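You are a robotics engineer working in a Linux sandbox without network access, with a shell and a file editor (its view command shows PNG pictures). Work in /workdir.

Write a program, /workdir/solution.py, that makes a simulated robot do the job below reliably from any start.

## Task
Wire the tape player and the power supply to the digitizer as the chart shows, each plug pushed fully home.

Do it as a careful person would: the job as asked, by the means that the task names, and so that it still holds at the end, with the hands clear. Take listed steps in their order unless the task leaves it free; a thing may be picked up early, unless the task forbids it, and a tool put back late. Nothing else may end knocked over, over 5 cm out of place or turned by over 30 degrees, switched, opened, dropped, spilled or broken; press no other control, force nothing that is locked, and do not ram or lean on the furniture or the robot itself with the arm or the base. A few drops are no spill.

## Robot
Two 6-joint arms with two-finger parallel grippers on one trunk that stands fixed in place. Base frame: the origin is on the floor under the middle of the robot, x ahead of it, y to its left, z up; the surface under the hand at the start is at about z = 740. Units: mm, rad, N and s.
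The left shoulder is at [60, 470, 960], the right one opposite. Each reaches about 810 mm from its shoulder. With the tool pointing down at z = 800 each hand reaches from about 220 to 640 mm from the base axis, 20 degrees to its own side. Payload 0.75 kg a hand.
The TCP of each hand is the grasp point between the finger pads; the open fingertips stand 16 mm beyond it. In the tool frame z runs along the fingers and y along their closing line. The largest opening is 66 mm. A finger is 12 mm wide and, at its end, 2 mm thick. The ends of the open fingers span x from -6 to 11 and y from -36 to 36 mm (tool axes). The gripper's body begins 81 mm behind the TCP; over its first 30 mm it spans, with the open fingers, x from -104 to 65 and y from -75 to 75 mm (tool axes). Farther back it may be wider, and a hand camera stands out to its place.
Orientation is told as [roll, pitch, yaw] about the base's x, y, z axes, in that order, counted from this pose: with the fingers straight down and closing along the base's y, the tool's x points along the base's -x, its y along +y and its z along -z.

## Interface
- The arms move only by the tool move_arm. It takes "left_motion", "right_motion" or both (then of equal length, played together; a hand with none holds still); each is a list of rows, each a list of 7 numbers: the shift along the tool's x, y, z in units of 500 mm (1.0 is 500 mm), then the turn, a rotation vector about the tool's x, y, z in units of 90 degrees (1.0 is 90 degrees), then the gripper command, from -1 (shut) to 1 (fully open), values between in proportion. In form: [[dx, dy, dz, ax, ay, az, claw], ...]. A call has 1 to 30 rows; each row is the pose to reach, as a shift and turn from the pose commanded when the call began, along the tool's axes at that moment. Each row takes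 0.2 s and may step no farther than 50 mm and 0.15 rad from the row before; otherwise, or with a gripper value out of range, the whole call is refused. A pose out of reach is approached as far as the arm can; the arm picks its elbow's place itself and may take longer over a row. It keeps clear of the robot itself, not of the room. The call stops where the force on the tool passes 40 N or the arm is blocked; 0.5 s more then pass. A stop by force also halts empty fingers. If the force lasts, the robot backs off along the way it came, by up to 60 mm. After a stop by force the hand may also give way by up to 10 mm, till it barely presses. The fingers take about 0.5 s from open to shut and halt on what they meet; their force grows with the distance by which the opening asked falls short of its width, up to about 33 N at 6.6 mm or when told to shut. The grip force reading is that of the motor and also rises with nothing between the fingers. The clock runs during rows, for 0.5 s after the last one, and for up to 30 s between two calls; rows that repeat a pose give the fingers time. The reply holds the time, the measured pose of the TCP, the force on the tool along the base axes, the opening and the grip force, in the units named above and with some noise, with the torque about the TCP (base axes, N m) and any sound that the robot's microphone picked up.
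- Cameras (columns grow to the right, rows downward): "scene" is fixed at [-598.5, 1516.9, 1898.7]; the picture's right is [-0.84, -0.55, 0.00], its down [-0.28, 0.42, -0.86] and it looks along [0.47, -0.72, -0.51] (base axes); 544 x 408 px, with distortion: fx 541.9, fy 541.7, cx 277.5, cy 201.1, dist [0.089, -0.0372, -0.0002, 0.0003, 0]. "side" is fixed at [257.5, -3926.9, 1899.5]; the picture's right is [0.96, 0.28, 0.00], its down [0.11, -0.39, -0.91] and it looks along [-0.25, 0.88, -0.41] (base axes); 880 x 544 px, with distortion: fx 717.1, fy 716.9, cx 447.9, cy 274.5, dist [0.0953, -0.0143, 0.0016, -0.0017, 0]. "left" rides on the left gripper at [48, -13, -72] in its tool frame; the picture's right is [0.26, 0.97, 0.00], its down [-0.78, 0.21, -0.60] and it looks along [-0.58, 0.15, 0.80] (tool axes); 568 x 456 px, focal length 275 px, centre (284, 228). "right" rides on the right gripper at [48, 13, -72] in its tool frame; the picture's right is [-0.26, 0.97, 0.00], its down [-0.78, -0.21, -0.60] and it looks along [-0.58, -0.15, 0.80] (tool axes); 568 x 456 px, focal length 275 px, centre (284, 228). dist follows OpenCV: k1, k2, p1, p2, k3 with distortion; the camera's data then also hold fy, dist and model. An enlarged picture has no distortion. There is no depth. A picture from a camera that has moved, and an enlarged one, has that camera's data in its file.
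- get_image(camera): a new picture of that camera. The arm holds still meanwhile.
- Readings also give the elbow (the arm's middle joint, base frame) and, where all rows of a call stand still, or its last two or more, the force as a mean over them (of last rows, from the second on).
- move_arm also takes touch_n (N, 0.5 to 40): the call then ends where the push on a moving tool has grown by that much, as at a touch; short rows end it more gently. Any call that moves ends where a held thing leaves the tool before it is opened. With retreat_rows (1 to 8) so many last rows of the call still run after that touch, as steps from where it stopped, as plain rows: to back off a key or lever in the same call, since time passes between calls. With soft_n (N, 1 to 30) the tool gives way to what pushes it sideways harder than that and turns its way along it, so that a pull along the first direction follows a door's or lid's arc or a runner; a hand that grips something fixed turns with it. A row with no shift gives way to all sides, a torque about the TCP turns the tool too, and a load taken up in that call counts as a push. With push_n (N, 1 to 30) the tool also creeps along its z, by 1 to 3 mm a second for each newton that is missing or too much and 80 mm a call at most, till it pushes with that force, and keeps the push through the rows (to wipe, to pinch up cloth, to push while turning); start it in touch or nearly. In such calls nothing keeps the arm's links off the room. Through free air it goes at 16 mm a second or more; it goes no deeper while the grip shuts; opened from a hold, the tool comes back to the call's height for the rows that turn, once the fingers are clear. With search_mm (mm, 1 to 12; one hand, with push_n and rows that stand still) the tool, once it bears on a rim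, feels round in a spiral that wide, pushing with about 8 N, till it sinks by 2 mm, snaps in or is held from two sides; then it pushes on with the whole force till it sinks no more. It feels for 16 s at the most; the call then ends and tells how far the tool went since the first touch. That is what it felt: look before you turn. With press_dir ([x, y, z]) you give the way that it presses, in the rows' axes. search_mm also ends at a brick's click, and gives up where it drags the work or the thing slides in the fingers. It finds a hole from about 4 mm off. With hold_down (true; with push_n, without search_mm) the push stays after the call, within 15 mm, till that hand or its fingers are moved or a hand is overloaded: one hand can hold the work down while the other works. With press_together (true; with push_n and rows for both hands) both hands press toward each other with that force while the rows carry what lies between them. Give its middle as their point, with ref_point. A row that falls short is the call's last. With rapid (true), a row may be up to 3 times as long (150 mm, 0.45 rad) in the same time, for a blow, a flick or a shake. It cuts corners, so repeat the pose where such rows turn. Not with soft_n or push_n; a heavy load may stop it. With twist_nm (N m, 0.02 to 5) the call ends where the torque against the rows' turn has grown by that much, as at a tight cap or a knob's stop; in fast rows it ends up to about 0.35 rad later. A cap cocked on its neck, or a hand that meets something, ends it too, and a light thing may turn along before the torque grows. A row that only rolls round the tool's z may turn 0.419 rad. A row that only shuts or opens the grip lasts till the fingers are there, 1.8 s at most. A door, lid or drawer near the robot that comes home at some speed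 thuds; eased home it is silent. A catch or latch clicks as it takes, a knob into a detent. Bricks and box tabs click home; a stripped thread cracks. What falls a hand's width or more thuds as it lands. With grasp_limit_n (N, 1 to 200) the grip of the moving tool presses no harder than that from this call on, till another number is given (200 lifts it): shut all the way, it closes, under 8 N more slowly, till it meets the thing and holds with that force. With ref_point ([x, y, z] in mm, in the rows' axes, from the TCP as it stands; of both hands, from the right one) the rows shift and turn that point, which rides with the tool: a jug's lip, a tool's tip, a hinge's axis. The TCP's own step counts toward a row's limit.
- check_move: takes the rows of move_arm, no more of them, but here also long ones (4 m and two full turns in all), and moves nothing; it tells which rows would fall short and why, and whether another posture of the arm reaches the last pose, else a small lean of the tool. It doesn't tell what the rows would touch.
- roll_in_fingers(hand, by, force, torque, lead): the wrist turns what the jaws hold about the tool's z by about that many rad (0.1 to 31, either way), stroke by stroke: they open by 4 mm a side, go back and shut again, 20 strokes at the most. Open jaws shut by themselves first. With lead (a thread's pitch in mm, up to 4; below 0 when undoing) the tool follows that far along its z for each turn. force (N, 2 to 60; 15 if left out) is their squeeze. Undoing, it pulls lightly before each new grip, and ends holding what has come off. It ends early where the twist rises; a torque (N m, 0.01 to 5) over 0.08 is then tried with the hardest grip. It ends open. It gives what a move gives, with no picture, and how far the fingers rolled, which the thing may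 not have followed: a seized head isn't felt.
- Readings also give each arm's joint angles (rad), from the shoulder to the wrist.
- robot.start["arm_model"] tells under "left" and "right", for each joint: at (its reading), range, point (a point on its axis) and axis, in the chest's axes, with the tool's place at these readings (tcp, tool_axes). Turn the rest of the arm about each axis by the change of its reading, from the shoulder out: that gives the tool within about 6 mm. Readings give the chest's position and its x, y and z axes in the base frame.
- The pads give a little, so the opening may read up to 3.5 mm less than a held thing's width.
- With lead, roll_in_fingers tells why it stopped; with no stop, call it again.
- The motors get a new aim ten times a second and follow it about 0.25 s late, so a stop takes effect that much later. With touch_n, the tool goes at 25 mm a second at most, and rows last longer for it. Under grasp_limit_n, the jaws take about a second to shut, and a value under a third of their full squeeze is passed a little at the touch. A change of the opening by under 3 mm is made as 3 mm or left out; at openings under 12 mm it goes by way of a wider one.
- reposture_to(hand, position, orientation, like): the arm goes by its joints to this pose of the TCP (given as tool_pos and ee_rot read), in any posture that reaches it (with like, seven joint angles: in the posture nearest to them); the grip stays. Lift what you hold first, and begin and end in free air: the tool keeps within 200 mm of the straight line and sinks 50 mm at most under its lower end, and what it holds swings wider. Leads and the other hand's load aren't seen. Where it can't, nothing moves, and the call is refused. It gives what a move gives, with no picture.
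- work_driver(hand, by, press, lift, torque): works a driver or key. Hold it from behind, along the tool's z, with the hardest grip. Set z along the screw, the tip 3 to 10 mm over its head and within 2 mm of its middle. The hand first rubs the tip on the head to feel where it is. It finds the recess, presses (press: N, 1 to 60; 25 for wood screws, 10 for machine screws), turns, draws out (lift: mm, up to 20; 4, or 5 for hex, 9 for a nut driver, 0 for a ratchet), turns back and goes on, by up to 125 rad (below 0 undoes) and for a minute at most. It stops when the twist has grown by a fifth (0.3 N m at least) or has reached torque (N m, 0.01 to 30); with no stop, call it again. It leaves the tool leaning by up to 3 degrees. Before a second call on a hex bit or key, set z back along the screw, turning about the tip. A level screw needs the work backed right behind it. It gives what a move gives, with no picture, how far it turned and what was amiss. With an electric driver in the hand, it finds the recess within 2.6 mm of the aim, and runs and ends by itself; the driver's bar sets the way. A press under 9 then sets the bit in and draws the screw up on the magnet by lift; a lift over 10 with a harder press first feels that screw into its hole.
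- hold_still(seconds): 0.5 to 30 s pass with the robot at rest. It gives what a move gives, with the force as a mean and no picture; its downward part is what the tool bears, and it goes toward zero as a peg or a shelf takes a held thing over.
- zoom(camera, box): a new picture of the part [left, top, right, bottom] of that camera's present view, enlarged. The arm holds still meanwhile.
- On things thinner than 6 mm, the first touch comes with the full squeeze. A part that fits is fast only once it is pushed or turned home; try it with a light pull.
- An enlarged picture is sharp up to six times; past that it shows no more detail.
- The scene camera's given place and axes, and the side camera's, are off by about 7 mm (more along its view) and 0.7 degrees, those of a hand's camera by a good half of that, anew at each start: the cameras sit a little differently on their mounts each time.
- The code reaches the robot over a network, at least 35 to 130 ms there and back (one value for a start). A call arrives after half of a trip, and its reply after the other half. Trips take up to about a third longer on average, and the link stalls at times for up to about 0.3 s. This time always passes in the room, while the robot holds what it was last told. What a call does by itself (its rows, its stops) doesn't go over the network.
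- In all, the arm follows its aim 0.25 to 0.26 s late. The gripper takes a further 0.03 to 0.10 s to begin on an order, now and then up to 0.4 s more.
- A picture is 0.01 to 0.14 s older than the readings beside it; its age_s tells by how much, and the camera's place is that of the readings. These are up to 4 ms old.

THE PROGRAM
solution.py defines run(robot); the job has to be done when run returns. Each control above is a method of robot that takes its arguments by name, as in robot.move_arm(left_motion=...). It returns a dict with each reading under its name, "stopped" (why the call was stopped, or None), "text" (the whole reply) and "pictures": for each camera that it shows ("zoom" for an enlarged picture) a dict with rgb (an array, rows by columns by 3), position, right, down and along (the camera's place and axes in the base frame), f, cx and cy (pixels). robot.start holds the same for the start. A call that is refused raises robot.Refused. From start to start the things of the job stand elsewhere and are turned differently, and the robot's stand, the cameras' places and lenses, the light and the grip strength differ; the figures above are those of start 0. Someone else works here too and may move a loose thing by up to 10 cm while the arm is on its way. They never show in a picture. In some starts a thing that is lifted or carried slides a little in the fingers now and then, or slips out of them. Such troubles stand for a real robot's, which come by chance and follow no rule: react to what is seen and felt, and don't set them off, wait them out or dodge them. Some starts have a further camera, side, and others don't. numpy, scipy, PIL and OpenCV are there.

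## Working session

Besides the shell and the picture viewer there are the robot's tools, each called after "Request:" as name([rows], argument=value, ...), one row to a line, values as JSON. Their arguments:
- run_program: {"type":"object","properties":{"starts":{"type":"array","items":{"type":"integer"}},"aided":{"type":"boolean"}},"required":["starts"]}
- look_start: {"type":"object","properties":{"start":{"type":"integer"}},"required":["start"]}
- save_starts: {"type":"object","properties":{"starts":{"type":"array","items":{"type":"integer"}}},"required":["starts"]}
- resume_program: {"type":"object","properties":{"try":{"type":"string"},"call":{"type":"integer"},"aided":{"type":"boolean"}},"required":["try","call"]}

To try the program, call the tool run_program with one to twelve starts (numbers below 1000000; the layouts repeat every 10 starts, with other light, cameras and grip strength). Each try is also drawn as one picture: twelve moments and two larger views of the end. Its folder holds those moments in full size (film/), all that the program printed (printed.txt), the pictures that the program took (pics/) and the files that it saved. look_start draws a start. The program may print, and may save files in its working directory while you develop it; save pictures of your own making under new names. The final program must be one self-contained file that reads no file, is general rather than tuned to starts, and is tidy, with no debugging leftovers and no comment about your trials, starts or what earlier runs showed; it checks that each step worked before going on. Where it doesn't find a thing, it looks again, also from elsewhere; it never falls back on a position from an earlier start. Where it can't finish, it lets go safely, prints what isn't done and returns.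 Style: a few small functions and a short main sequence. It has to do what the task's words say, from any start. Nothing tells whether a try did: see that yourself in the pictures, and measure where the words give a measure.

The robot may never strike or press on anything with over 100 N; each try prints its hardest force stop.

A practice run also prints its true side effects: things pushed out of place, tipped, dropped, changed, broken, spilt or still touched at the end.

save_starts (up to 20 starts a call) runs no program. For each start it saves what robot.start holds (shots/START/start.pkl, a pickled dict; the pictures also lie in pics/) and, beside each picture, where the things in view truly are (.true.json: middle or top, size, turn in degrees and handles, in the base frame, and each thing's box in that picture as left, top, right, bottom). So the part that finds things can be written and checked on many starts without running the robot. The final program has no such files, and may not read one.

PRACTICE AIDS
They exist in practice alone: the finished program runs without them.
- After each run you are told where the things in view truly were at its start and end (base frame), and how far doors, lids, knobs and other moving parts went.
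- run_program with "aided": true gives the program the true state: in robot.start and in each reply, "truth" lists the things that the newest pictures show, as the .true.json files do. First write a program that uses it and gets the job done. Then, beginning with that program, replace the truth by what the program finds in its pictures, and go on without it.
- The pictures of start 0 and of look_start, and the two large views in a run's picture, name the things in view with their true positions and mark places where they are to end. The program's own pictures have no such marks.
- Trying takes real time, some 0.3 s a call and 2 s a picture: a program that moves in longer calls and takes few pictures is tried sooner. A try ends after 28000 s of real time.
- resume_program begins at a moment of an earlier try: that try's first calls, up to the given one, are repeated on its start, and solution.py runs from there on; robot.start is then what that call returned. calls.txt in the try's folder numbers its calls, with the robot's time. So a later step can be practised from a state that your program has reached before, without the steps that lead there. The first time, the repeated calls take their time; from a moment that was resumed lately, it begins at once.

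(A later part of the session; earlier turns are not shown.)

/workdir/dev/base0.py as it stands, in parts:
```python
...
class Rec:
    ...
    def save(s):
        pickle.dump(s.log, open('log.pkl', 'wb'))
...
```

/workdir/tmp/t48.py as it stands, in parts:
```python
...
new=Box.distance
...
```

Request:
run_program(starts=[51232,51233,51234,51235,51236,51237,51238,51239,51240,51241,51242,51248])

```text
start 51232: the program ran to its end; ended at 1883 s after 1117 calls; force stops 1, the hardest at 40 N; side effects: none; picture: runs/050_start51232/film.png
truly, at the start (base frame, mm): yellow lead middle [388.0, -55.0, 743.0]; yellow plug middle [534.0, 101.0, 746.0], turned -49.0 degrees; yellow plug middle [245.0, -215.0, 746.0], turned 137.0 degrees; white lead middle [418.0, 74.0, 743.0]; white plug middle [621.0, 209.0, 747.0], turned -63.0 degrees; white plug middle [215.0, -60.0, 746.0], turned 124.0 degrees; red lead middle [486.0, 96.0, 743.0]; red plug middle [667.0, 316.0, 746.0], turned -36.0 degrees; red plug middle [306.0, -123.0, 746.0], turned -33.0 degrees; black lead middle [370.0, -141.0, 743.0]; black plug middle [534.0, -58.0, 746.0], turned -79.0 degrees; black plug middle [241.0, -280.0, 746.0], turned 143.0 degrees; digitizer middle [478.0, -202.0, 777.0], turned -130.0 degrees; power supply middle [351.0, -370.0, 777.0], turned -132.0 degrees; wiring chart middle [544.0, -487.0, 882.0], turned -135.0 degrees
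truly, at the end (base frame, mm): yellow lead middle [437.0, 14.0, 765.0]; yellow plug middle [578.0, -15.0, 785.0], turned -130.0 degrees; yellow plug middle [468.0, -94.0, 785.0], turned -132.0 degrees; white lead middle [437.0, 27.0, 761.0]; white plug middle [607.0, 19.0, 785.0], turned -130.0 degrees; white plug middle [438.0, -128.0, 785.0], turned -131.0 degrees; red lead middle [432.0, 39.0, 759.0]; red plug middle [636.0, 54.0, 785.0], turned -130.0 degrees; red plug middle [409.0, -162.0, 785.0], turned -133.0 degrees; black lead middle [277.0, -189.0, 766.0]; black plug middle [364.0, -209.0, 785.0], turned 46.0 degrees; black plug middle [299.0, -320.0, 786.0], turned -130.0 degrees; power supply middle [361.0, -377.0, 777.0], turned -133.0 degrees; wiring chart middle [544.0, -487.0, 882.0], turned -135.0 degrees
The yellow plug in the digitizer: 0.2 mm from home.
The black plug in the digitizer: -0.3 mm from home.
Trying again: stopped in row 1 (right hand): the held thing left the tool; the commanded pose is now the measured one.
The white plug in the digitizer: 6.8 mm from home.
The white plug in the digitizer: 6.6 mm from home.
The white plug in the digitizer: 0.1 mm from home.
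The red plug in the digitizer: -0.1 mm from home.
Trying again: stopped in row 7 (left hand): the force on the tool passed its limit at 40 N (the readings are from after the stop); the commanded pose is now the measured one.
The yellow plug in the tape player: 0.7 mm from home.
The white plug in the tape player: 0.5 mm from home.
The red plug in the tape player: 0.4 mm from home.
Trying again: the black lead can't be drawn clear.
Trying again: the black plug does not lie as it did.
The black plug in the power supply: 0.1 mm from home.
The red plug in the tape player: 0.4 mm from home.
The white plug in the tape player: 0.5 mm from home.
The yellow plug in the tape player: 0.9 mm from home.
The yellow plug in the digitizer: 0.1 mm from home.
The white plug in the digitizer: 0.2 mm from home.
The red plug in the digitizer: 0.1 mm from home.
The black plug in the digitizer: -0.2 mm from home.
All plugs are home.

start 51233: the program ran to its end; ended at 1051 s after 730 calls; force stops 2, the hardest at 40 N; side effects: none; picture: runs/050_start51233/film.png
truly, at the start (base frame, mm): yellow lead middle [551.0, 146.0, 746.0]; yellow plug middle [716.0, 274.0, 746.0], turned -48.0 degrees; yellow plug middle [353.0, 89.0, 748.0], turned 105.0 degrees; white lead middle [413.0, 109.0, 743.0]; white plug middle [624.0, 232.0, 747.0], turned -71.0 degrees; white plug middle [205.0, -19.0, 746.0], turned 123.0 degrees; red lead middle [469.0, 135.0, 744.0]; red plug middle [688.0, 314.0, 746.0], turned 131.0 degrees; red plug middle [274.0, -64.0, 746.0], turned -31.0 degrees; black lead middle [361.0, 22.0, 744.0]; black plug middle [451.0, 189.0, 746.0], turned 143.0 degrees; black plug middle [281.0, -151.0, 746.0], turned -27.0 degrees; digitizer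 middle [496.0, -163.0, 777.0], turned -130.0 degrees; power supply middle [326.0, -291.0, 777.0], turned -143.0 degrees; wiring chart middle [531.0, -434.0, 882.0], turned -140.0 degrees
truly, at the end (base frame, mm): yellow lead middle [484.0, 58.0, 765.0]; yellow plug middle [611.0, 11.0, 785.0], turned -137.0 degrees; yellow plug middle [499.0, -60.0, 785.0], turned -133.0 degrees; white lead middle [465.0, 57.0, 763.0]; white plug middle [637.0, 47.0, 785.0], turned -127.0 degrees; white plug middle [468.0, -93.0, 785.0], turned -134.0 degrees; red lead middle [453.0, 55.0, 756.0]; red plug middle [664.0, 83.0, 785.0], turned -127.0 degrees; red plug middle [437.0, -126.0, 785.0], turned 48.0 degrees; black lead middle [315.0, -112.0, 770.0]; black plug middle [391.0, -170.0, 785.0], turned 17.0 degrees; black plug middle [277.0, -225.0, 785.0], turned -161.0 degrees; power supply middle [328.0, -293.0, 777.0], turned -143.0 degrees; wiring chart middle [531.0, -434.0, 882.0], turned -140.0 degrees
Trying again: stopped in row 7 (left hand): the force on the tool passed its limit at 40 N (the readings are from after the stop); the commanded pose is now the measured one.
The black plug in the digitizer: -1.2 mm from home.
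Trying again: the yellow plug does not lie as it did.
The yellow plug in the digitizer: 0.5 mm from home.
Trying again: the white plug did not go into the digitizer.
The white plug in the digitizer: 4.7 mm from home.
The white plug in the digitizer: 0.3 mm from home.
The red plug in the digitizer: 0.2 mm from home.
Trying again: stopped in row 7 (left hand): the force on the tool passed its limit at 40 N (the readings are from after the stop); the commanded pose is now the measured one.
The yellow plug in the tape player: 0.3 mm from home.
The black plug in the power supply: -0.3 mm from home.
Trying again: the white plug does not lie as it did.
The red plug in the tape player: 0.1 mm from home.
The white plug in the tape player: 0.5 mm from home.
The red plug in the tape player: 0.3 mm from home.
The yellow plug in the tape player: 0.7 mm from home.
The yellow plug in the digitizer: 0.3 mm from home.
The white plug in the digitizer: 0.2 mm from home.
The red plug in the digitizer: 0.2 mm from home.
The black plug in the digitizer: -1.5 mm from home.
The black plug in the power supply: -0.1 mm from home.
All plugs are home.

start 51234: the program ran to its end; ended at 1133 s after 720 calls; force stops 0; side effects: none; picture: runs/050_start51234/film.png
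truly, at the start (base frame, mm): yellow lead middle [523.0, 97.0, 743.0]; yellow plug middle [660.0, 259.0, 746.0], turned -37.0 degrees; yellow plug middle [356.0, -36.0, 746.0], turned 122.0 degrees; white lead middle [384.0, 144.0, 743.0]; white plug middle [549.0, 323.0, 746.0], turned -42.0 degrees; white plug middle [218.0, -35.0, 746.0], turned 137.0 degrees; red lead middle [469.0, 89.0, 743.0]; red plug middle [633.0, 320.0, 746.0], turned -31.0 degrees; red plug middle [292.0, -133.0, 746.0], turned -34.0 degrees; black lead middle [412.0, -81.0, 743.0]; black plug middle [577.0, 16.0, 746.0], turned 117.0 degrees; black plug middle [245.0, -176.0, 746.0], turned 103.0 degrees; digitizer middle [459.0, -216.0, 777.0], turned -131.0 degrees; power supply middle [286.0, -384.0, 777.0], turned -149.0 degrees; wiring chart middle [508.0, -461.0, 882.0], turned -141.0 degrees
truly, at the end (base frame, mm): yellow lead middle [438.0, -6.0, 764.0]; yellow plug middle [571.0, -33.0, 785.0], turned -133.0 degrees; yellow plug middle [471.0, -125.0, 785.0], turned -134.0 degrees; white lead middle [437.0, 4.0, 762.0]; white plug middle [602.0, -1.0, 785.0], turned -133.0 degrees; white plug middle [440.0, -158.0, 785.0], turned -134.0 degrees; red lead middle [436.0, 11.0, 758.0]; red plug middle [633.0, 32.0, 785.0], turned -136.0 degrees; red plug middle [410.0, -191.0, 785.0], turned -136.0 degrees; black lead middle [244.0, -196.0, 768.0]; black plug middle [364.0, -237.0, 785.0], turned -134.0 degrees; black plug middle [243.0, -311.0, 785.0], turned 33.0 degrees; power supply middle [286.0, -384.0, 777.0], turned -149.0 degrees; wiring chart middle [508.0, -461.0, 882.0], turned -141.0 degrees; digitizer middle [480.0, -236.0, 777.0], turned -133.0 degrees
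The black plug in the digitizer: 4.5 mm from home.
The black plug in the digitizer: -0.2 mm from home.
The yellow plug in the digitizer: -0.3 mm from home.
The white plug in the digitizer: -0.0 mm from home.
Trying again: the red plug does not lie as it did.
The red plug in the digitizer: -0.0 mm from home.
The yellow plug in the tape player: 0.5 mm from home.
The black plug in the power supply: -0.0 mm from home.
The white plug in the tape player: 0.4 mm from home.
The red plug in the tape player: 0.0 mm from home.
The white plug in the tape player: 0.3 mm from home.
The yellow plug in the tape player: 0.8 mm from home.
The yellow plug in the digitizer: 0.0 mm from home.
The white plug in the digitizer: 0.4 mm from home.
The red plug in the digitizer: -0.1 mm from home.
The black plug in the digitizer: -0.0 mm from home.
The black plug in the power supply: -0.2 mm from home.
All plugs are home.

start 51235: the program ran to its end; ended at 1130 s after 742 calls; force stops 0; side effects: none; picture: runs/050_start51235/film.png
truly, at the start (base frame, mm): yellow lead middle [547.0, 111.0, 743.0]; yellow plug middle [720.0, 237.0, 746.0], turned -50.0 degrees; yellow plug middle [363.0, 1.0, 746.0], turned 117.0 degrees; white lead middle [470.0, 170.0, 743.0]; white plug middle [638.0, 347.0, 746.0], turned -30.0 degrees; white plug middle [302.0, -7.0, 746.0], turned 134.0 degrees; red lead middle [446.0, 97.0, 743.0]; red plug middle [649.0, 295.0, 746.0], turned -42.0 degrees; red plug middle [242.0, -101.0, 746.0], turned -42.0 degrees; black lead middle [431.0, -19.0, 743.0]; black plug middle [595.0, 81.0, 746.0], turned -56.0 degrees; black plug middle [270.0, -123.0, 746.0], turned 127.0 degrees; digitizer middle [502.0, -199.0, 777.0], turned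 -138.0 degrees; power supply middle [382.0, -387.0, 777.0], turned -151.0 degrees
truly, at the end (base frame, mm): yellow lead middle [450.0, 30.0, 765.0]; yellow plug middle [559.0, 47.0, 785.0], turned -132.0 degrees; yellow plug middle [519.0, -107.0, 785.0], turned -139.0 degrees; white lead middle [452.0, 46.0, 761.0]; white plug middle [591.0, 79.0, 785.0], turned -130.0 degrees; white plug middle [486.0, -138.0, 785.0], turned -139.0 degrees; red lead middle [455.0, 60.0, 758.0]; red plug middle [623.0, 111.0, 785.0], turned -150.0 degrees; red plug middle [454.0, -169.0, 785.0], turned -137.0 degrees; black lead middle [312.0, -186.0, 765.0]; black plug middle [405.0, -213.0, 785.0], turned 41.0 degrees; black plug middle [342.0, -313.0, 785.0], turned -148.0 degrees; power supply middle [382.0, -387.0, 777.0], turned -151.0 degrees
The black plug in the digitizer: -0.4 mm from home.
The yellow plug in the digitizer: 0.5 mm from home.
The white plug in the digitizer: 0.2 mm from home.
Trying again: the fingers did not get down.
Trying again: the red plug did not go into the digitizer.
The red plug in the digitizer: 0.0 mm from home.
The black plug in the power supply: -0.4 mm from home.
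The yellow plug in the tape player: 0.5 mm from home.
The white plug in the tape player: 0.7 mm from home.
The red plug in the tape player: 0.3 mm from home.
The white plug in the tape player: 0.5 mm from home.
The yellow plug in the tape player: 0.7 mm from home.
The yellow plug in the digitizer: 0.3 mm from home.
The white plug in the digitizer: 0.3 mm from home.
The red plug in the digitizer: 0.1 mm from home.
The black plug in the digitizer: -0.1 mm from home.
The black plug in the power supply: -0.4 mm from home.
All plugs are home.

start 51236: the program ran to its end; ended at 1060 s after 720 calls; force stops 0; side effects: none; picture: runs/050_start51236/film.png
truly, at the start (base frame, mm): yellow lead middle [419.0, 92.0, 744.0]; yellow plug middle [415.0, 302.0, 746.0], turned 11.0 degrees; yellow plug middle [419.0, -120.0, 746.0], turned -175.0 degrees; white lead middle [367.0, 211.0, 744.0]; white plug middle [434.0, 445.0, 746.0], turned 167.0 degrees; white plug middle [314.0, -27.0, 746.0], turned -13.0 degrees; red lead middle [423.0, 122.0, 743.0]; red plug middle [350.0, 396.0, 746.0], turned -173.0 degrees; red plug middle [486.0, -153.0, 746.0], turned 0.0 degrees; black lead middle [439.0, -47.0, 743.0]; black plug middle [460.0, 144.0, 746.0], turned 179.0 degrees; black plug middle [433.0, -237.0, 746.0], turned -172.0 degrees; tape player middle [624.0, 257.0, 785.0], turned -88.0 degrees; power supply middle [554.0, -305.0, 777.0], turned -115.0 degrees; digitizer middle [605.0, -76.0, 777.0], turned -82.0 degrees
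truly, at the end (base frame, mm): yellow lead middle [407.0, 42.0, 763.0]; yellow plug middle [491.0, 132.0, 785.0], turned -88.0 degrees; yellow plug middle [536.0, -10.0, 785.0], turned -87.0 degrees; white lead middle [399.0, 53.0, 763.0]; white plug middle [490.0, 177.0, 785.0], turned 91.0 degrees; white plug middle [540.0, -54.0, 785.0], turned 97.0 degrees; red lead middle [394.0, 62.0, 757.0]; red plug middle [488.0, 222.0, 785.0], turned -91.0 degrees; red plug middle [544.0, -99.0, 785.0], turned -89.0 degrees; black lead middle [432.0, -173.0, 765.0]; black plug middle [547.0, -164.0, 785.0], turned 61.0 degrees; black plug middle [480.0, -275.0, 785.0], turned -114.0 degrees; power supply middle [558.0, -308.0, 777.0], turned -114.0 degrees
Trying again: the fingers shut to 0.0 mm on the black plug.
The black plug in the digitizer: -0.6 mm from home.
The yellow plug in the digitizer: 5.2 mm from home.
The yellow plug in the digitizer: 0.4 mm from home.
The white plug in the digitizer: 0.1 mm from home.
The red plug in the digitizer: -0.1 mm from home.
The black plug in the power supply: -0.1 mm from home.
Trying again: the yellow plug is not held well.
Trying again: the fingers did not get down.
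The yellow plug in the tape player: 0.6 mm from home.
The white plug in the tape player: 0.2 mm from home.
The red plug in the tape player: 0.3 mm from home.
The white plug in the tape player: 0.2 mm from home.
The yellow plug in the tape player: 0.5 mm from home.
The yellow plug in the digitizer: 0.3 mm from home.
The white plug in the digitizer: 0.2 mm from home.
The red plug in the digitizer: -0.1 mm from home.
The black plug in the digitizer: -0.2 mm from home.
The black plug in the power supply: 0.4 mm from home.
All plugs are home.

start 51237: the program ran to its end; ended at 844 s after 624 calls; force stops 0; side effects: none; picture: runs/050_start51237/film.png
truly, at the start (base frame, mm): yellow lead middle [478.0, 220.0, 743.0]; yellow plug middle [459.0, 433.0, 746.0], turned 5.0 degrees; yellow plug middle [495.0, 6.0, 746.0], turned -176.0 degrees; white lead middle [307.0, -21.0, 743.0]; white plug middle [316.0, 223.0, 746.0], turned -2.0 degrees; white plug middle [296.0, -265.0, 746.0], turned 177.0 degrees; red lead middle [423.0, 87.0, 743.0]; red plug middle [429.0, 369.0, 746.0], turned 176.0 degrees; red plug middle [475.0, -185.0, 746.0], turned 25.0 degrees; black lead middle [399.0, -123.0, 743.0]; black plug middle [427.0, 67.0, 746.0], turned 172.0 degrees; black plug middle [371.0, -312.0, 746.0], turned -1.0 degrees; digitizer middle [600.0, -69.0, 777.0], turned -88.0 degrees; power supply middle [582.0, -289.0, 777.0], turned -91.0 degrees; tape player middle [659.0, 260.0, 785.0], turned -93.0 degrees
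truly, at the end (base frame, mm): yellow lead middle [415.0, 64.0, 762.0]; yellow plug middle [516.0, 147.0, 785.0], turned -91.0 degrees; yellow plug middle [529.0, -4.0, 785.0], turned 96.0 degrees; white lead middle [411.0, 72.0, 762.0]; white plug middle [519.0, 192.0, 785.0], turned -48.0 degrees; white plug middle [533.0, -49.0, 785.0], turned -87.0 degrees; red lead middle [410.0, 66.0, 758.0]; red plug middle [521.0, 236.0, 785.0], turned -101.0 degrees; red plug middle [536.0, -94.0, 785.0], turned -88.0 degrees; black lead middle [428.0, -201.0, 763.0]; black plug middle [538.0, -158.0, 785.0], turned 21.0 degrees; black plug middle [498.0, -290.0, 785.0], turned -88.0 degrees
The black plug in the digitizer: -0.1 mm from home.
The yellow plug in the digitizer: 0.9 mm from home.
The white plug in the digitizer: 0.4 mm from home.
The red plug in the digitizer: 0.2 mm from home.
The black plug in the power supply: 0.1 mm from home.
The yellow plug in the tape player: 0.6 mm from home.
The white plug in the tape player: 0.7 mm from home.
The red plug in the tape player: 0.4 mm from home.
The white plug in the tape player: 0.6 mm from home.
The yellow plug in the tape player: 0.8 mm from home.
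The yellow plug in the digitizer: 0.5 mm from home.
The white plug in the digitizer: 0.3 mm from home.
The red plug in the digitizer: 0.3 mm from home.
The black plug in the digitizer: 0.2 mm from home.
The black plug in the power supply: 0.1 mm from home.
All plugs are home.

start 51238: the program ran to its end; ended at 1016 s after 690 calls; force stops 0; side effects: none; picture: runs/050_start51238/film.png
truly, at the start (base frame, mm): yellow lead middle [447.0, -150.0, 743.0]; yellow plug middle [570.0, 25.0, 746.0], turned -35.0 degrees; yellow plug middle [323.0, -325.0, 746.0], turned 144.0 degrees; white lead middle [449.0, 35.0, 744.0]; white plug middle [588.0, 235.0, 746.0], turned -36.0 degrees; white plug middle [300.0, -156.0, 746.0], turned 136.0 degrees; red lead middle [409.0, -26.0, 743.0]; red plug middle [588.0, 179.0, 746.0], turned 157.0 degrees; red plug middle [205.0, -219.0, 746.0], turned -40.0 degrees; black lead middle [384.0, -175.0, 743.0]; black plug middle [508.0, -29.0, 746.0], turned 137.0 degrees; black plug middle [260.0, -321.0, 746.0], turned 129.0 degrees; digitizer middle [492.0, -325.0, 777.0], turned -141.0 degrees; power supply middle [349.0, -464.0, 777.0], turned -134.0 degrees; wiring chart middle [573.0, -569.0, 882.0], turned -134.0 degrees
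truly, at the end (base frame, mm): yellow lead middle [459.0, -148.0, 767.0]; yellow plug middle [590.0, -96.0, 785.0], turned -137.0 degrees; yellow plug middle [503.0, -204.0, 785.0], turned -141.0 degrees; white lead middle [472.0, -62.0, 761.0]; white plug middle [624.0, -67.0, 785.0], turned 41.0 degrees; white plug middle [471.0, -234.0, 785.0], turned -138.0 degrees; red lead middle [477.0, -58.0, 758.0]; red plug middle [658.0, -37.0, 785.0], turned -138.0 degrees; red plug middle [438.0, -265.0, 785.0], turned -137.0 degrees; black lead middle [329.0, -275.0, 770.0]; black plug middle [389.0, -306.0, 785.0], turned 34.0 degrees; black plug middle [292.0, -407.0, 785.0], turned -137.0 degrees; power supply middle [352.0, -466.0, 777.0], turned -135.0 degrees; digitizer middle [505.0, -315.0, 777.0], turned -137.0 degrees; wiring chart middle [573.0, -569.0, 882.0], turned -134.0 degrees
The black plug in the digitizer: -0.2 mm from home.
The yellow plug in the digitizer: 5.0 mm from home.
Sliding the digitizer by 108 mm.
The yellow plug in the digitizer: 4.9 mm from home.
The yellow plug in the digitizer: 0.2 mm from home.
Sliding the digitizer by 98 mm.
The white plug in the digitizer: 0.5 mm from home.
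The red plug in the digitizer: -0.0 mm from home.
Trying again: the black plug does not lie as it did.
The black plug in the power supply: 0.0 mm from home.
The red plug in the tape player: 0.4 mm from home.
The white plug in the tape player: 0.3 mm from home.
The yellow plug in the tape player: 0.6 mm from home.
The red plug in the tape player: 0.7 mm from home.
The white plug in the tape player: 0.5 mm from home.
The yellow plug in the digitizer: 0.3 mm from home.
The white plug in the digitizer: 0.3 mm from home.
The red plug in the digitizer: -0.0 mm from home.
The black plug in the digitizer: 0.8 mm from home.
The black plug in the power supply: -0.1 mm from home.
All plugs are home.

start 51239: the program ran to its end; ended at 826 s after 597 calls; force stops 0; side effects: none; picture: runs/050_start51239/film.png
truly, at the start (base frame, mm): yellow lead middle [418.0, 174.0, 743.0]; yellow plug middle [445.0, 386.0, 746.0], turned -5.0 degrees; yellow plug middle [389.0, -37.0, 746.0], turned 172.0 degrees; white lead middle [408.0, 19.0, 744.0]; white plug middle [361.0, 249.0, 746.0], turned 33.0 degrees; white plug middle [384.0, -222.0, 746.0], turned 175.0 degrees; red lead middle [320.0, 38.0, 743.0]; red plug middle [346.0, 321.0, 746.0], turned -2.0 degrees; red plug middle [293.0, -245.0, 746.0], turned -1.0 degrees; black lead middle [424.0, -126.0, 743.0]; black plug middle [459.0, 63.0, 746.0], turned 166.0 degrees; black plug middle [388.0, -314.0, 746.0], turned 161.0 degrees; digitizer middle [595.0, -70.0, 777.0], turned -90.0 degrees; power supply middle [544.0, -271.0, 777.0], turned -89.0 degrees; tape player middle [632.0, 264.0, 785.0], turned -91.0 degrees
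truly, at the end (base frame, mm): yellow lead middle [396.0, 83.0, 763.0]; yellow plug middle [494.0, 145.0, 785.0], turned -90.0 degrees; yellow plug middle [513.0, 5.0, 785.0], turned -98.0 degrees; white lead middle [388.0, 62.0, 765.0]; white plug middle [494.0, 190.0, 785.0], turned -91.0 degrees; white plug middle [514.0, -40.0, 785.0], turned -89.0 degrees; red lead middle [378.0, 68.0, 758.0]; red plug middle [495.0, 235.0, 785.0], turned 90.0 degrees; red plug middle [514.0, -85.0, 785.0], turned 95.0 degrees; black lead middle [392.0, -190.0, 765.0]; black plug middle [511.0, -150.0, 785.0], turned 89.0 degrees; black plug middle [459.0, -271.0, 786.0], turned 70.0 degrees
The black plug in the digitizer: -0.2 mm from home.
The yellow plug in the digitizer: 0.4 mm from home.
The white plug in the digitizer: 0.1 mm from home.
The red plug in the digitizer: -0.2 mm from home.
The black plug in the power supply: 0.0 mm from home.
The yellow plug in the tape player: 0.3 mm from home.
The white plug in the tape player: 0.3 mm from home.
The red plug in the tape player: 0.4 mm from home.
The white plug in the tape player: 0.4 mm from home.
The yellow plug in the tape player: 0.3 mm from home.
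The yellow plug in the digitizer: 0.3 mm from home.
The white plug in the digitizer: -0.0 mm from home.
The red plug in the digitizer: -0.1 mm from home.
The black plug in the digitizer: -0.2 mm from home.
The black plug in the power supply: 0.2 mm from home.
All plugs are home.

start 51240: the program ran to its end; ended at 872 s after 624 calls; force stops 0; side effects: none; picture: runs/050_start51240/film.png
truly, at the start (base frame, mm): yellow lead middle [413.0, 141.0, 743.0]; yellow plug middle [440.0, 354.0, 746.0], turned -7.0 degrees; yellow plug middle [384.0, -71.0, 746.0], turned 172.0 degrees; white lead middle [366.0, 146.0, 743.0]; white plug middle [393.0, 388.0, 746.0], turned -7.0 degrees; white plug middle [328.0, -94.0, 747.0], turned 173.0 degrees; red lead middle [339.0, 120.0, 743.0]; red plug middle [309.0, 402.0, 746.0], turned 11.0 degrees; red plug middle [369.0, -163.0, 746.0], turned 12.0 degrees; black lead middle [435.0, -137.0, 743.0]; black plug middle [423.0, 55.0, 746.0], turned -179.0 degrees; black plug middle [447.0, -328.0, 746.0], turned 174.0 degrees; tape player middle [619.0, 282.0, 785.0], turned -83.0 degrees; digitizer middle [559.0, -66.0, 777.0], turned -88.0 degrees
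truly, at the end (base frame, mm): yellow lead middle [383.0, 66.0, 764.0]; yellow plug middle [497.0, 146.0, 785.0], turned -83.0 degrees; yellow plug middle [489.0, 6.0, 785.0], turned -92.0 degrees; white lead middle [374.0, 82.0, 760.0]; white plug middle [492.0, 191.0, 785.0], turned -83.0 degrees; white plug middle [490.0, -39.0, 785.0], turned -92.0 degrees; red lead middle [361.0, 65.0, 759.0]; red plug middle [486.0, 236.0, 785.0], turned 81.0 degrees; red plug middle [490.0, -84.0, 785.0], turned -96.0 degrees; black lead middle [396.0, -201.0, 764.0]; black plug middle [488.0, -149.0, 785.0], turned 90.0 degrees; black plug middle [498.0, -282.0, 785.0], turned -105.0 degrees
The black plug in the digitizer: -0.1 mm from home.
The yellow plug in the digitizer: 0.5 mm from home.
The white plug in the digitizer: 0.3 mm from home.
Trying again: the red plug does not lie as it did.
The red plug in the digitizer: -0.5 mm from home.
The black plug in the power supply: -1.3 mm from home.
The yellow plug in the tape player: 0.3 mm from home.
The white plug in the tape player: 0.4 mm from home.
The red plug in the tape player: 0.3 mm from home.
The white plug in the tape player: 0.4 mm from home.
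The yellow plug in the tape player: 0.4 mm from home.
The yellow plug in the digitizer: 0.3 mm from home.
The white plug in the digitizer: 0.4 mm from home.
The red plug in the digitizer: 0.0 mm from home.
The black plug in the digitizer: -0.7 mm from home.
The black plug in the power supply: -1.6 mm from home.
All plugs are home.

start 51241: the program ran to its end; ended at 1233 s after 841 calls; force stops 0; side effects: none; picture: runs/050_start51241/film.png
truly, at the start (base frame, mm): yellow lead middle [436.0, 22.0, 743.0]; yellow plug middle [456.0, 222.0, 746.0], turned 14.0 degrees; yellow plug middle [362.0, -175.0, 746.0], turned 163.0 degrees; white lead middle [403.0, 86.0, 743.0]; white plug middle [366.0, 324.0, 746.0], turned -174.0 degrees; white plug middle [436.0, -151.0, 746.0], turned -3.0 degrees; red lead middle [322.0, -81.0, 743.0]; red plug middle [381.0, 197.0, 747.0], turned -152.0 degrees; red plug middle [264.0, -359.0, 746.0], turned -8.0 degrees; black lead middle [352.0, -91.0, 743.0]; black plug middle [434.0, 68.0, 747.0], turned -57.0 degrees; black plug middle [331.0, -278.0, 746.0], turned 174.0 degrees; tape player middle [614.0, 219.0, 785.0], turned -91.0 degrees; digitizer middle [563.0, -118.0, 777.0], turned -94.0 degrees
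truly, at the end (base frame, mm): yellow lead middle [414.0, -22.0, 767.0]; yellow plug middle [475.0, 101.0, 785.0], turned -89.0 degrees; yellow plug middle [508.0, -39.0, 785.0], turned -126.0 degrees; white lead middle [372.0, 32.0, 765.0]; white plug middle [476.0, 146.0, 785.0], turned 91.0 degrees; white plug middle [503.0, -84.0, 785.0], turned 84.0 degrees; red lead middle [362.0, 20.0, 758.0]; red plug middle [476.0, 191.0, 785.0], turned 89.0 degrees; red plug middle [498.0, -128.0, 785.0], turned 94.0 degrees; black lead middle [403.0, -179.0, 772.0]; black plug middle [489.0, -192.0, 785.0], turned -95.0 degrees; black plug middle [440.0, -304.0, 785.0], turned -119.0 degrees; power supply middle [515.0, -343.0, 777.0], turned -118.0 degrees
The black plug in the digitizer: -0.2 mm from home.
The yellow plug in the digitizer: 4.9 mm from home.
The yellow plug in the digitizer: 0.2 mm from home.
The red plug in the digitizer: -0.0 mm from home.
The white plug in the digitizer: 4.2 mm from home.
The white plug in the digitizer: 0.1 mm from home.
Trying again: the black plug does not lie as it did.
The black plug in the power supply: -0.4 mm from home.
Trying again: the yellow plug does not lie as it did.
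Trying again: the yellow plug does not lie as it did.
The white plug in the tape player: 0.6 mm from home.
The red plug in the tape player: 0.3 mm from home.
Trying again: the yellow plug does not lie as it did.
Trying again: the yellow plug does not lie as it did.
The yellow plug in the tape player: 0.4 mm from home.
The red plug in the tape player: 0.2 mm from home.
The white plug in the tape player: 0.6 mm from home.
The yellow plug in the digitizer: 0.0 mm from home.
The white plug in the digitizer: 0.1 mm from home.
The red plug in the digitizer: -0.1 mm from home.
The black plug in the digitizer: -0.0 mm from home.
The black plug in the power supply: -0.4 mm from home.
All plugs are home.

start 51242: the program ran to its end; ended at 1177 s after 777 calls; force stops 0; side effects: none; picture: runs/050_start51242/film.png
truly, at the start (base frame, mm): yellow lead middle [388.0, -55.0, 743.0]; yellow plug middle [534.0, 101.0, 746.0], turned -49.0 degrees; yellow plug middle [245.0, -215.0, 746.0], turned 137.0 degrees; white lead middle [418.0, 74.0, 743.0]; white plug middle [621.0, 209.0, 747.0], turned -63.0 degrees; white plug middle [215.0, -60.0, 746.0], turned 124.0 degrees; red lead middle [486.0, 96.0, 743.0]; red plug middle [667.0, 316.0, 746.0], turned -36.0 degrees; red plug middle [306.0, -123.0, 746.0], turned -33.0 degrees; black lead middle [370.0, -141.0, 743.0]; black plug middle [534.0, -58.0, 746.0], turned -79.0 degrees; black plug middle [241.0, -280.0, 746.0], turned 143.0 degrees; digitizer middle [477.0, -202.0, 777.0], turned -130.0 degrees; power supply middle [351.0, -370.0, 777.0], turned -132.0 degrees
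truly, at the end (base frame, mm): yellow lead middle [435.0, -27.0, 767.0]; yellow plug middle [578.0, -16.0, 785.0], turned -129.0 degrees; yellow plug middle [472.0, -96.0, 785.0], turned -135.0 degrees; white lead middle [441.0, 29.0, 761.0]; white plug middle [607.0, 19.0, 785.0], turned -129.0 degrees; white plug middle [441.0, -129.0, 785.0], turned 59.0 degrees; red lead middle [425.0, 27.0, 758.0]; red plug middle [636.0, 54.0, 785.0], turned -129.0 degrees; red plug middle [411.0, -163.0, 785.0], turned -134.0 degrees; black lead middle [261.0, -189.0, 767.0]; black plug middle [366.0, -209.0, 785.0], turned -124.0 degrees; black plug middle [289.0, -313.0, 786.0], turned -133.0 degrees; power supply middle [351.0, -370.0, 777.0], turned -132.0 degrees; wiring chart middle [544.0, -487.0, 882.0], turned -135.0 degrees
The black plug in the digitizer: -0.1 mm from home.
The white plug in the digitizer: 0.3 mm from home.
Trying again: the red plug does not lie as it did.
The yellow plug in the digitizer: 4.8 mm from home.
The yellow plug in the digitizer: 0.1 mm from home.
The red plug in the digitizer: 0.1 mm from home.
The black plug in the power supply: 0.1 mm from home.
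The yellow plug in the tape player: 0.7 mm from home.
The red plug in the tape player: 0.1 mm from home.
The white plug in the tape player: 0.4 mm from home.
The red plug in the tape player: 0.3 mm from home.
The yellow plug in the tape player: 1.0 mm from home.
The yellow plug in the digitizer: 0.1 mm from home.
The white plug in the digitizer: 0.2 mm from home.
The red plug in the digitizer: 0.1 mm from home.
The black plug in the digitizer: 0.1 mm from home.
The black plug in the power supply: 0.1 mm from home.
All plugs are home.

start 51248: the program ran to its end; ended at 1071 s after 744 calls; force stops 0; side effects: none; picture: runs/050_start51248/film.png
truly, at the start (base frame, mm): yellow lead middle [447.0, -150.0, 743.0]; yellow plug middle [570.0, 25.0, 746.0], turned -35.0 degrees; yellow plug middle [323.0, -325.0, 746.0], turned 144.0 degrees; white lead middle [449.0, 35.0, 744.0]; white plug middle [588.0, 236.0, 746.0], turned -36.0 degrees; white plug middle [300.0, -156.0, 746.0], turned 136.0 degrees; red lead middle [409.0, -26.0, 743.0]; red plug middle [588.0, 180.0, 746.0], turned 157.0 degrees; red plug middle [206.0, -219.0, 746.0], turned -40.0 degrees; black lead middle [384.0, -175.0, 743.0]; black plug middle [508.0, -29.0, 746.0], turned 137.0 degrees; black plug middle [260.0, -321.0, 746.0], turned 129.0 degrees; digitizer middle [492.0, -324.0, 777.0], turned -141.0 degrees; power supply middle [349.0, -464.0, 777.0], turned -134.0 degrees
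truly, at the end (base frame, mm): yellow lead middle [457.0, -152.0, 768.0]; yellow plug middle [590.0, -96.0, 785.0], turned -135.0 degrees; yellow plug middle [498.0, -210.0, 785.0], turned 48.0 degrees; white lead middle [469.0, -67.0, 763.0]; white plug middle [624.0, -67.0, 785.0], turned 40.0 degrees; white plug middle [466.0, -242.0, 785.0], turned -135.0 degrees; red lead middle [467.0, -66.0, 758.0]; red plug middle [658.0, -37.0, 785.0], turned 39.0 degrees; red plug middle [434.0, -274.0, 785.0], turned -136.0 degrees; black lead middle [327.0, -280.0, 771.0]; black plug middle [387.0, -317.0, 785.0], turned -131.0 degrees; black plug middle [289.0, -407.0, 785.0], turned -135.0 degrees; power supply middle [350.0, -465.0, 777.0], turned -134.0 degrees; digitizer middle [503.0, -321.0, 777.0], turned -135.0 degrees; wiring chart middle [573.0, -569.0, 882.0], turned -134.0 degrees
The black plug in the digitizer: 0.4 mm from home.
The yellow plug in the digitizer: 3.2 mm from home.
Sliding the digitizer by 108 mm.
The yellow plug in the digitizer: 3.0 mm from home.
The yellow plug in the digitizer: 0.1 mm from home.
Sliding the digitizer by 86 mm.
The white plug in the digitizer: 0.6 mm from home.
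The red plug in the digitizer: -0.1 mm from home.
Trying again: the black plug does not lie as it did.
The black plug in the power supply: -0.5 mm from home.
The red plug in the tape player: 0.4 mm from home.
The white plug in the tape player: 2.8 mm from home.
The white plug in the tape player: 0.5 mm from home.
The yellow plug in the tape player: 0.5 mm from home.
The red plug in the tape player: 0.6 mm from home.
The white plug in the tape player: 0.5 mm from home.
The yellow plug in the digitizer: 0.3 mm from home.
The white plug in the digitizer: 0.3 mm from home.
The red plug in the digitizer: -0.1 mm from home.
The black plug in the digitizer: 0.6 mm from home.
The black plug in the power supply: -0.8 mm from home.
All plugs are home.
```

```bash
cd /workdir && cmp solution.py tmp/solution_A.py && cmp solution.py runs/050_start51248/solution.py && echo "same file as tried" && cat > tmp/check050.py <<'EOF'
import numpy as np
D={
51232:([(578,-15),(607,19),(636,54)],[(468,-94),(438,-128),(409,-162),(364,-209)],(299,-320),(361,-377,-133),None),
51233:([(611,11),(637,47),(664,83)],[(499,-60),(468,-93),(437,-126),(391,-170)],(277,-225),(328,-293,-143),None),
51234:([(571,-33),(602,-1),(633,32)],[(471,-125),(440,-158),(410,-191),(364,-237)],(243,-311),(286,-384,-149),None),
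51235:([(559,47),(591,79),(623,111)],[(519,-107),(486,-138),(454,-169),(405,-213)],(342,-313),(382,-387,-151),None),
51236:([(491,132),(490,177),(488,222)],[(536,-10),(540,-54),(544,-99),(547,-164)],(480,-275),(558,-308,-114),(624,257,-88)),
51237:([(516,147),(519,192),(521,236)],[(529,-4),(533,-49),(536,-94),(538,-158)],(498,-290),(582,-289,-91),(659,260,-93)),
51238:([(590,-96),(624,-67),(658,-37)],[(503,-204),(471,-234),(438,-265),(389,-306)],(292,-407),(352,-466,-135),None),
51239:([(494,145),(494,190),(495,235)],[(513,5),(514,-40),(514,-85),(511,-150)],(459,-271),(544,-271,-89),(632,264,-91)),
51240:([(497,146),(492,191),(486,236)],[(489,6),(490,-39),(490,-84),(488,-149)],(498,-282),None,(619,282,-83)),
51241:([(475,101),(476,146),(476,191)],[(508,-39),(503,-84),(498,-128),(489,-192)],(440,-304),(515,-343,-118),(614,219,-91)),
51242:([(578,-16),(607,19),(636,54)],[(472,-96),(441,-129),(411,-163),(366,-209)],(289,-313),(351,-370,-132),None),
51248:([(590,-96),(624,-67),(658,-37)],[(498,-210),(466,-242),(434,-274),(387,-317)],(289,-407),(350,-465,-134),None)}
def local(p,box):
    a=np.radians(box[2]); u=np.array([np.cos(a),np.sin(a)]); n=np.array([u[1],-u[0]])
    d=np.array(p,float)-box[:2]; return np.round([d@u,d@n],1)
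def off(P,i,j):
    P=np.array(P,float); u=P[j]-P[i]; u/=np.linalg.norm(u); n=np.array([u[1],-u[0]])
    return np.round((P-P[i])@n,1)
for s,(t,d,k,sup,tape) in D.items():
    print(s,'tape line',off(t,0,2),'digi line',off(d,0,2),'supply',sup and local(k,sup),'tape depth',tape and [float(local(p,tape)[1]) for p in t])
for s,b in ((51234,(480,-236,-133)),(51238,(505,-315,-137)),(51248,(503,-321,-135))):
    print(s,'digitizer depth',[float(local(p,b)[1]) for p in D[s][1]])
EOF
python3 tmp/check050.py
python3 - <<'EOF'
from PIL import Image
import glob
S=[51232,51233,51234,51235,51236,51237,51238,51239,51240,51241,51242,51248]
ims=[Image.open(sorted(glob.glob(f'/workdir/runs/050_start{s}/film/*.png'))[-1]).convert('RGB') for s in S]
w,h=ims[0].size
sheet=Image.new('RGB',(w*3,h*4))
for i,im in enumerate(ims): sheet.paste(im.resize((w,h)),((i%3)*w,(i//3)*h))
sheet.save('/workdir/tmp/ends050.png')
EOF
cat runs/049_start3*/printed.txt runs/050_start*/printed.txt | grep "Trying again" | sed -E 's/(yellow|white|red|black)/X/; s/row [0-9]+/row N/' | cut -c1-100 | sort | uniq -c | sort -rn
grep -nE "open\(|pickle|np\.load|imread|imwrite|truth|\.save\(|time\.sleep" solution.py; grep -nE "^\s*#" solution.py; head -20 solution.py
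```

```text
same file as tried
51232 tape line [0.  0.3 0. ] digi line [ 0.   0.4 -0.   3.2] supply [ 0.6 84.2] tape depth None
51233 tape line [ 0.  -0.4  0. ] digi line [0.  0.  0.  3.4] supply [-0.2 85. ] tape depth None
51234 tape line [0.  0.3 0. ] digi line [0.  0.4 0.  2.6] supply [-0.7 84.7] tape depth None
51235 tape line [0. 0. 0.] digi line [ 0.   0.3 -0.   2. ] supply [-0.9 84.1] tape depth None
51236 tape line [0.  0.5 0. ] digi line [ 0.  -0.   0.   2.8] supply [ 1.6 84.7] tape depth [137.3, 136.7, 137.1]
51237 tape line [ 0.   0.5 -0. ] digi line [ 0.  -0.5 -0.   3. ] supply [ 2.5 84. ] tape depth [136.9, 136.2, 136.6]
51238 tape line [ 0.   0.4 -0. ] digi line [ 0.   0.  -0.   3.6] supply [ 0.7 84.1] tape depth None
51239 tape line [ 0.  -0.5  0. ] digi line [ 0.  -0.5  0.   3.7] supply [-1.5 85. ] tape depth [135.9, 136.7, 136.5]
51240 tape line [0.  0.5 0. ] digi line [ 0.  -0.5  0.   2.7] supply None tape depth [137.7, 137.1, 137.6]
51241 tape line [0.  0.5 0. ] digi line [ 0.  -0.1 -0.   1.8] supply [ 0.8 84.5] tape depth [136.9, 136.7, 137.5]
51242 tape line [0. 0. 0.] digi line [0.  0.7 0.  2.3] supply [-0.9 84.2] tape depth None
51248 tape line [ 0.   0.4 -0. ] digi line [0.  0.  0.  2.8] supply [ 0.7 84.2] tape depth None
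51234 digitizer depth [82.3, 82.5, 81.9, 84.2]
51238 digitizer depth [82.5, 82.4, 82.3, 85.7]
51248 digitizer depth [82.0, 82.0, 82.0, 84.9]
     16 Trying again: the X plug does not lie as it did.
      4 Trying again: stopped in row N (left hand): the force on the tool passed its limit at 40 N (the read
      3 Trying again: the X plug is not held well.
      2 Trying again: the fingers did not get down.
      2 Trying again: the X plug did not go into the digitizer.
      1 Trying again: the left arm can't reach.
      1 Trying again: the fingers shut to 0.0 mm on the X plug.
      1 Trying again: the X plug did not go into the power supply.
      1 Trying again: the X lead can't be drawn clear.
      1 Trying again: stopped in row N (right hand): the held thing left the tool; the commanded pose is now
36:# ---------------------------------------------------------------- poses
104:# ---------------------------------------------------------------- arms
322:# ---------------------------------------------------------------- pictures
324:# Sections of a finger in the tool frame: z, least and most x, least and most y outward from its pad.
465:# ---------------------------------------------------------------- the boxes
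675:# ---------------------------------------------------------------- the plugs
743:# Patches round a plug's middle, and how much its colour there counts for or against a plug.
876:# ---------------------------------------------------------------- the work place
878:# Points of the gripper in the tool frame: its rail, the two housings and the wrist; then a finger.
1018:# ---------------------------------------------------------------- finding the boxes
1082:# ---------------------------------------------------------------- finding the plugs
1177:# ---------------------------------------------------------------- choosing the grips
1459:# ---------------------------------------------------------------- handling the plugs
1590:# ---------------------------------------------------------------- plugging in
1909:# ---------------------------------------------------------------- the job
"""Wire the tape player and the power supply to the digitizer as the chart shows.

The arms first calibrate their joints and cameras on the boxes. Each plug is then found,
gripped, measured in the fingers, lined up with its jack by eye, pushed home and checked.
Lengths are in mm, angles in rad, and poses are 4 x 4 matrices in the base frame.
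"""
import collections
import contextlib
import itertools

import cv2
import numpy as np
from scipy.spatial.distance import cdist
from scipy.spatial.transform import Rotation

DEG = np.pi / 180
UP = np.array([0., 0., 1.])


class Trouble(Exception):
```

View /workdir/tmp/ends050.png

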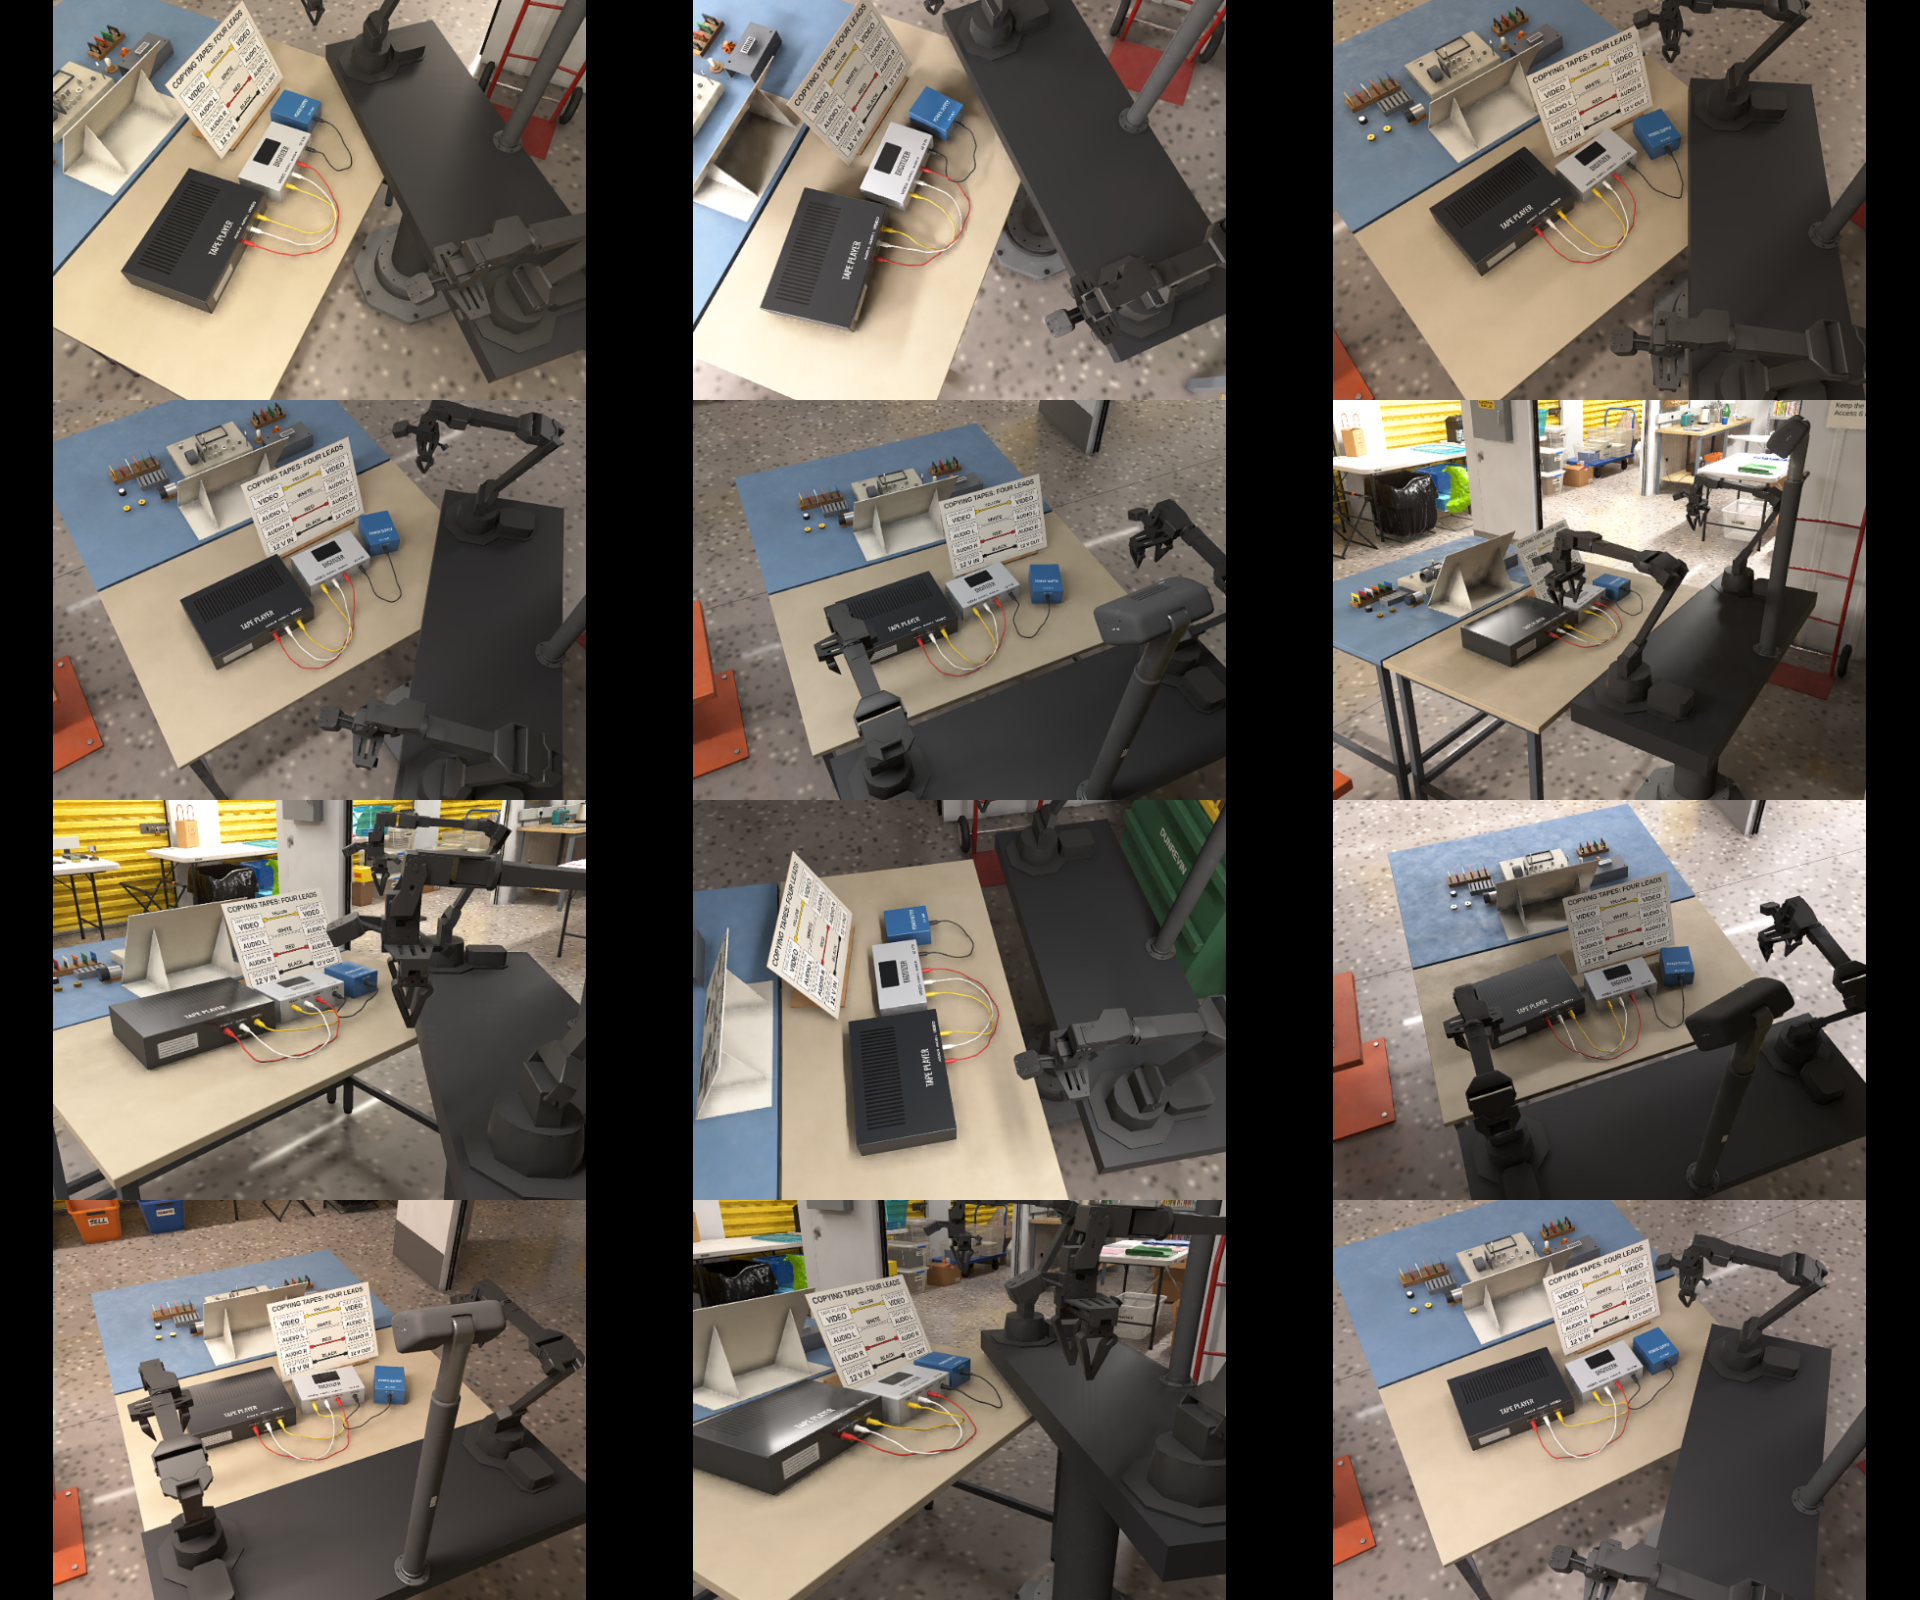

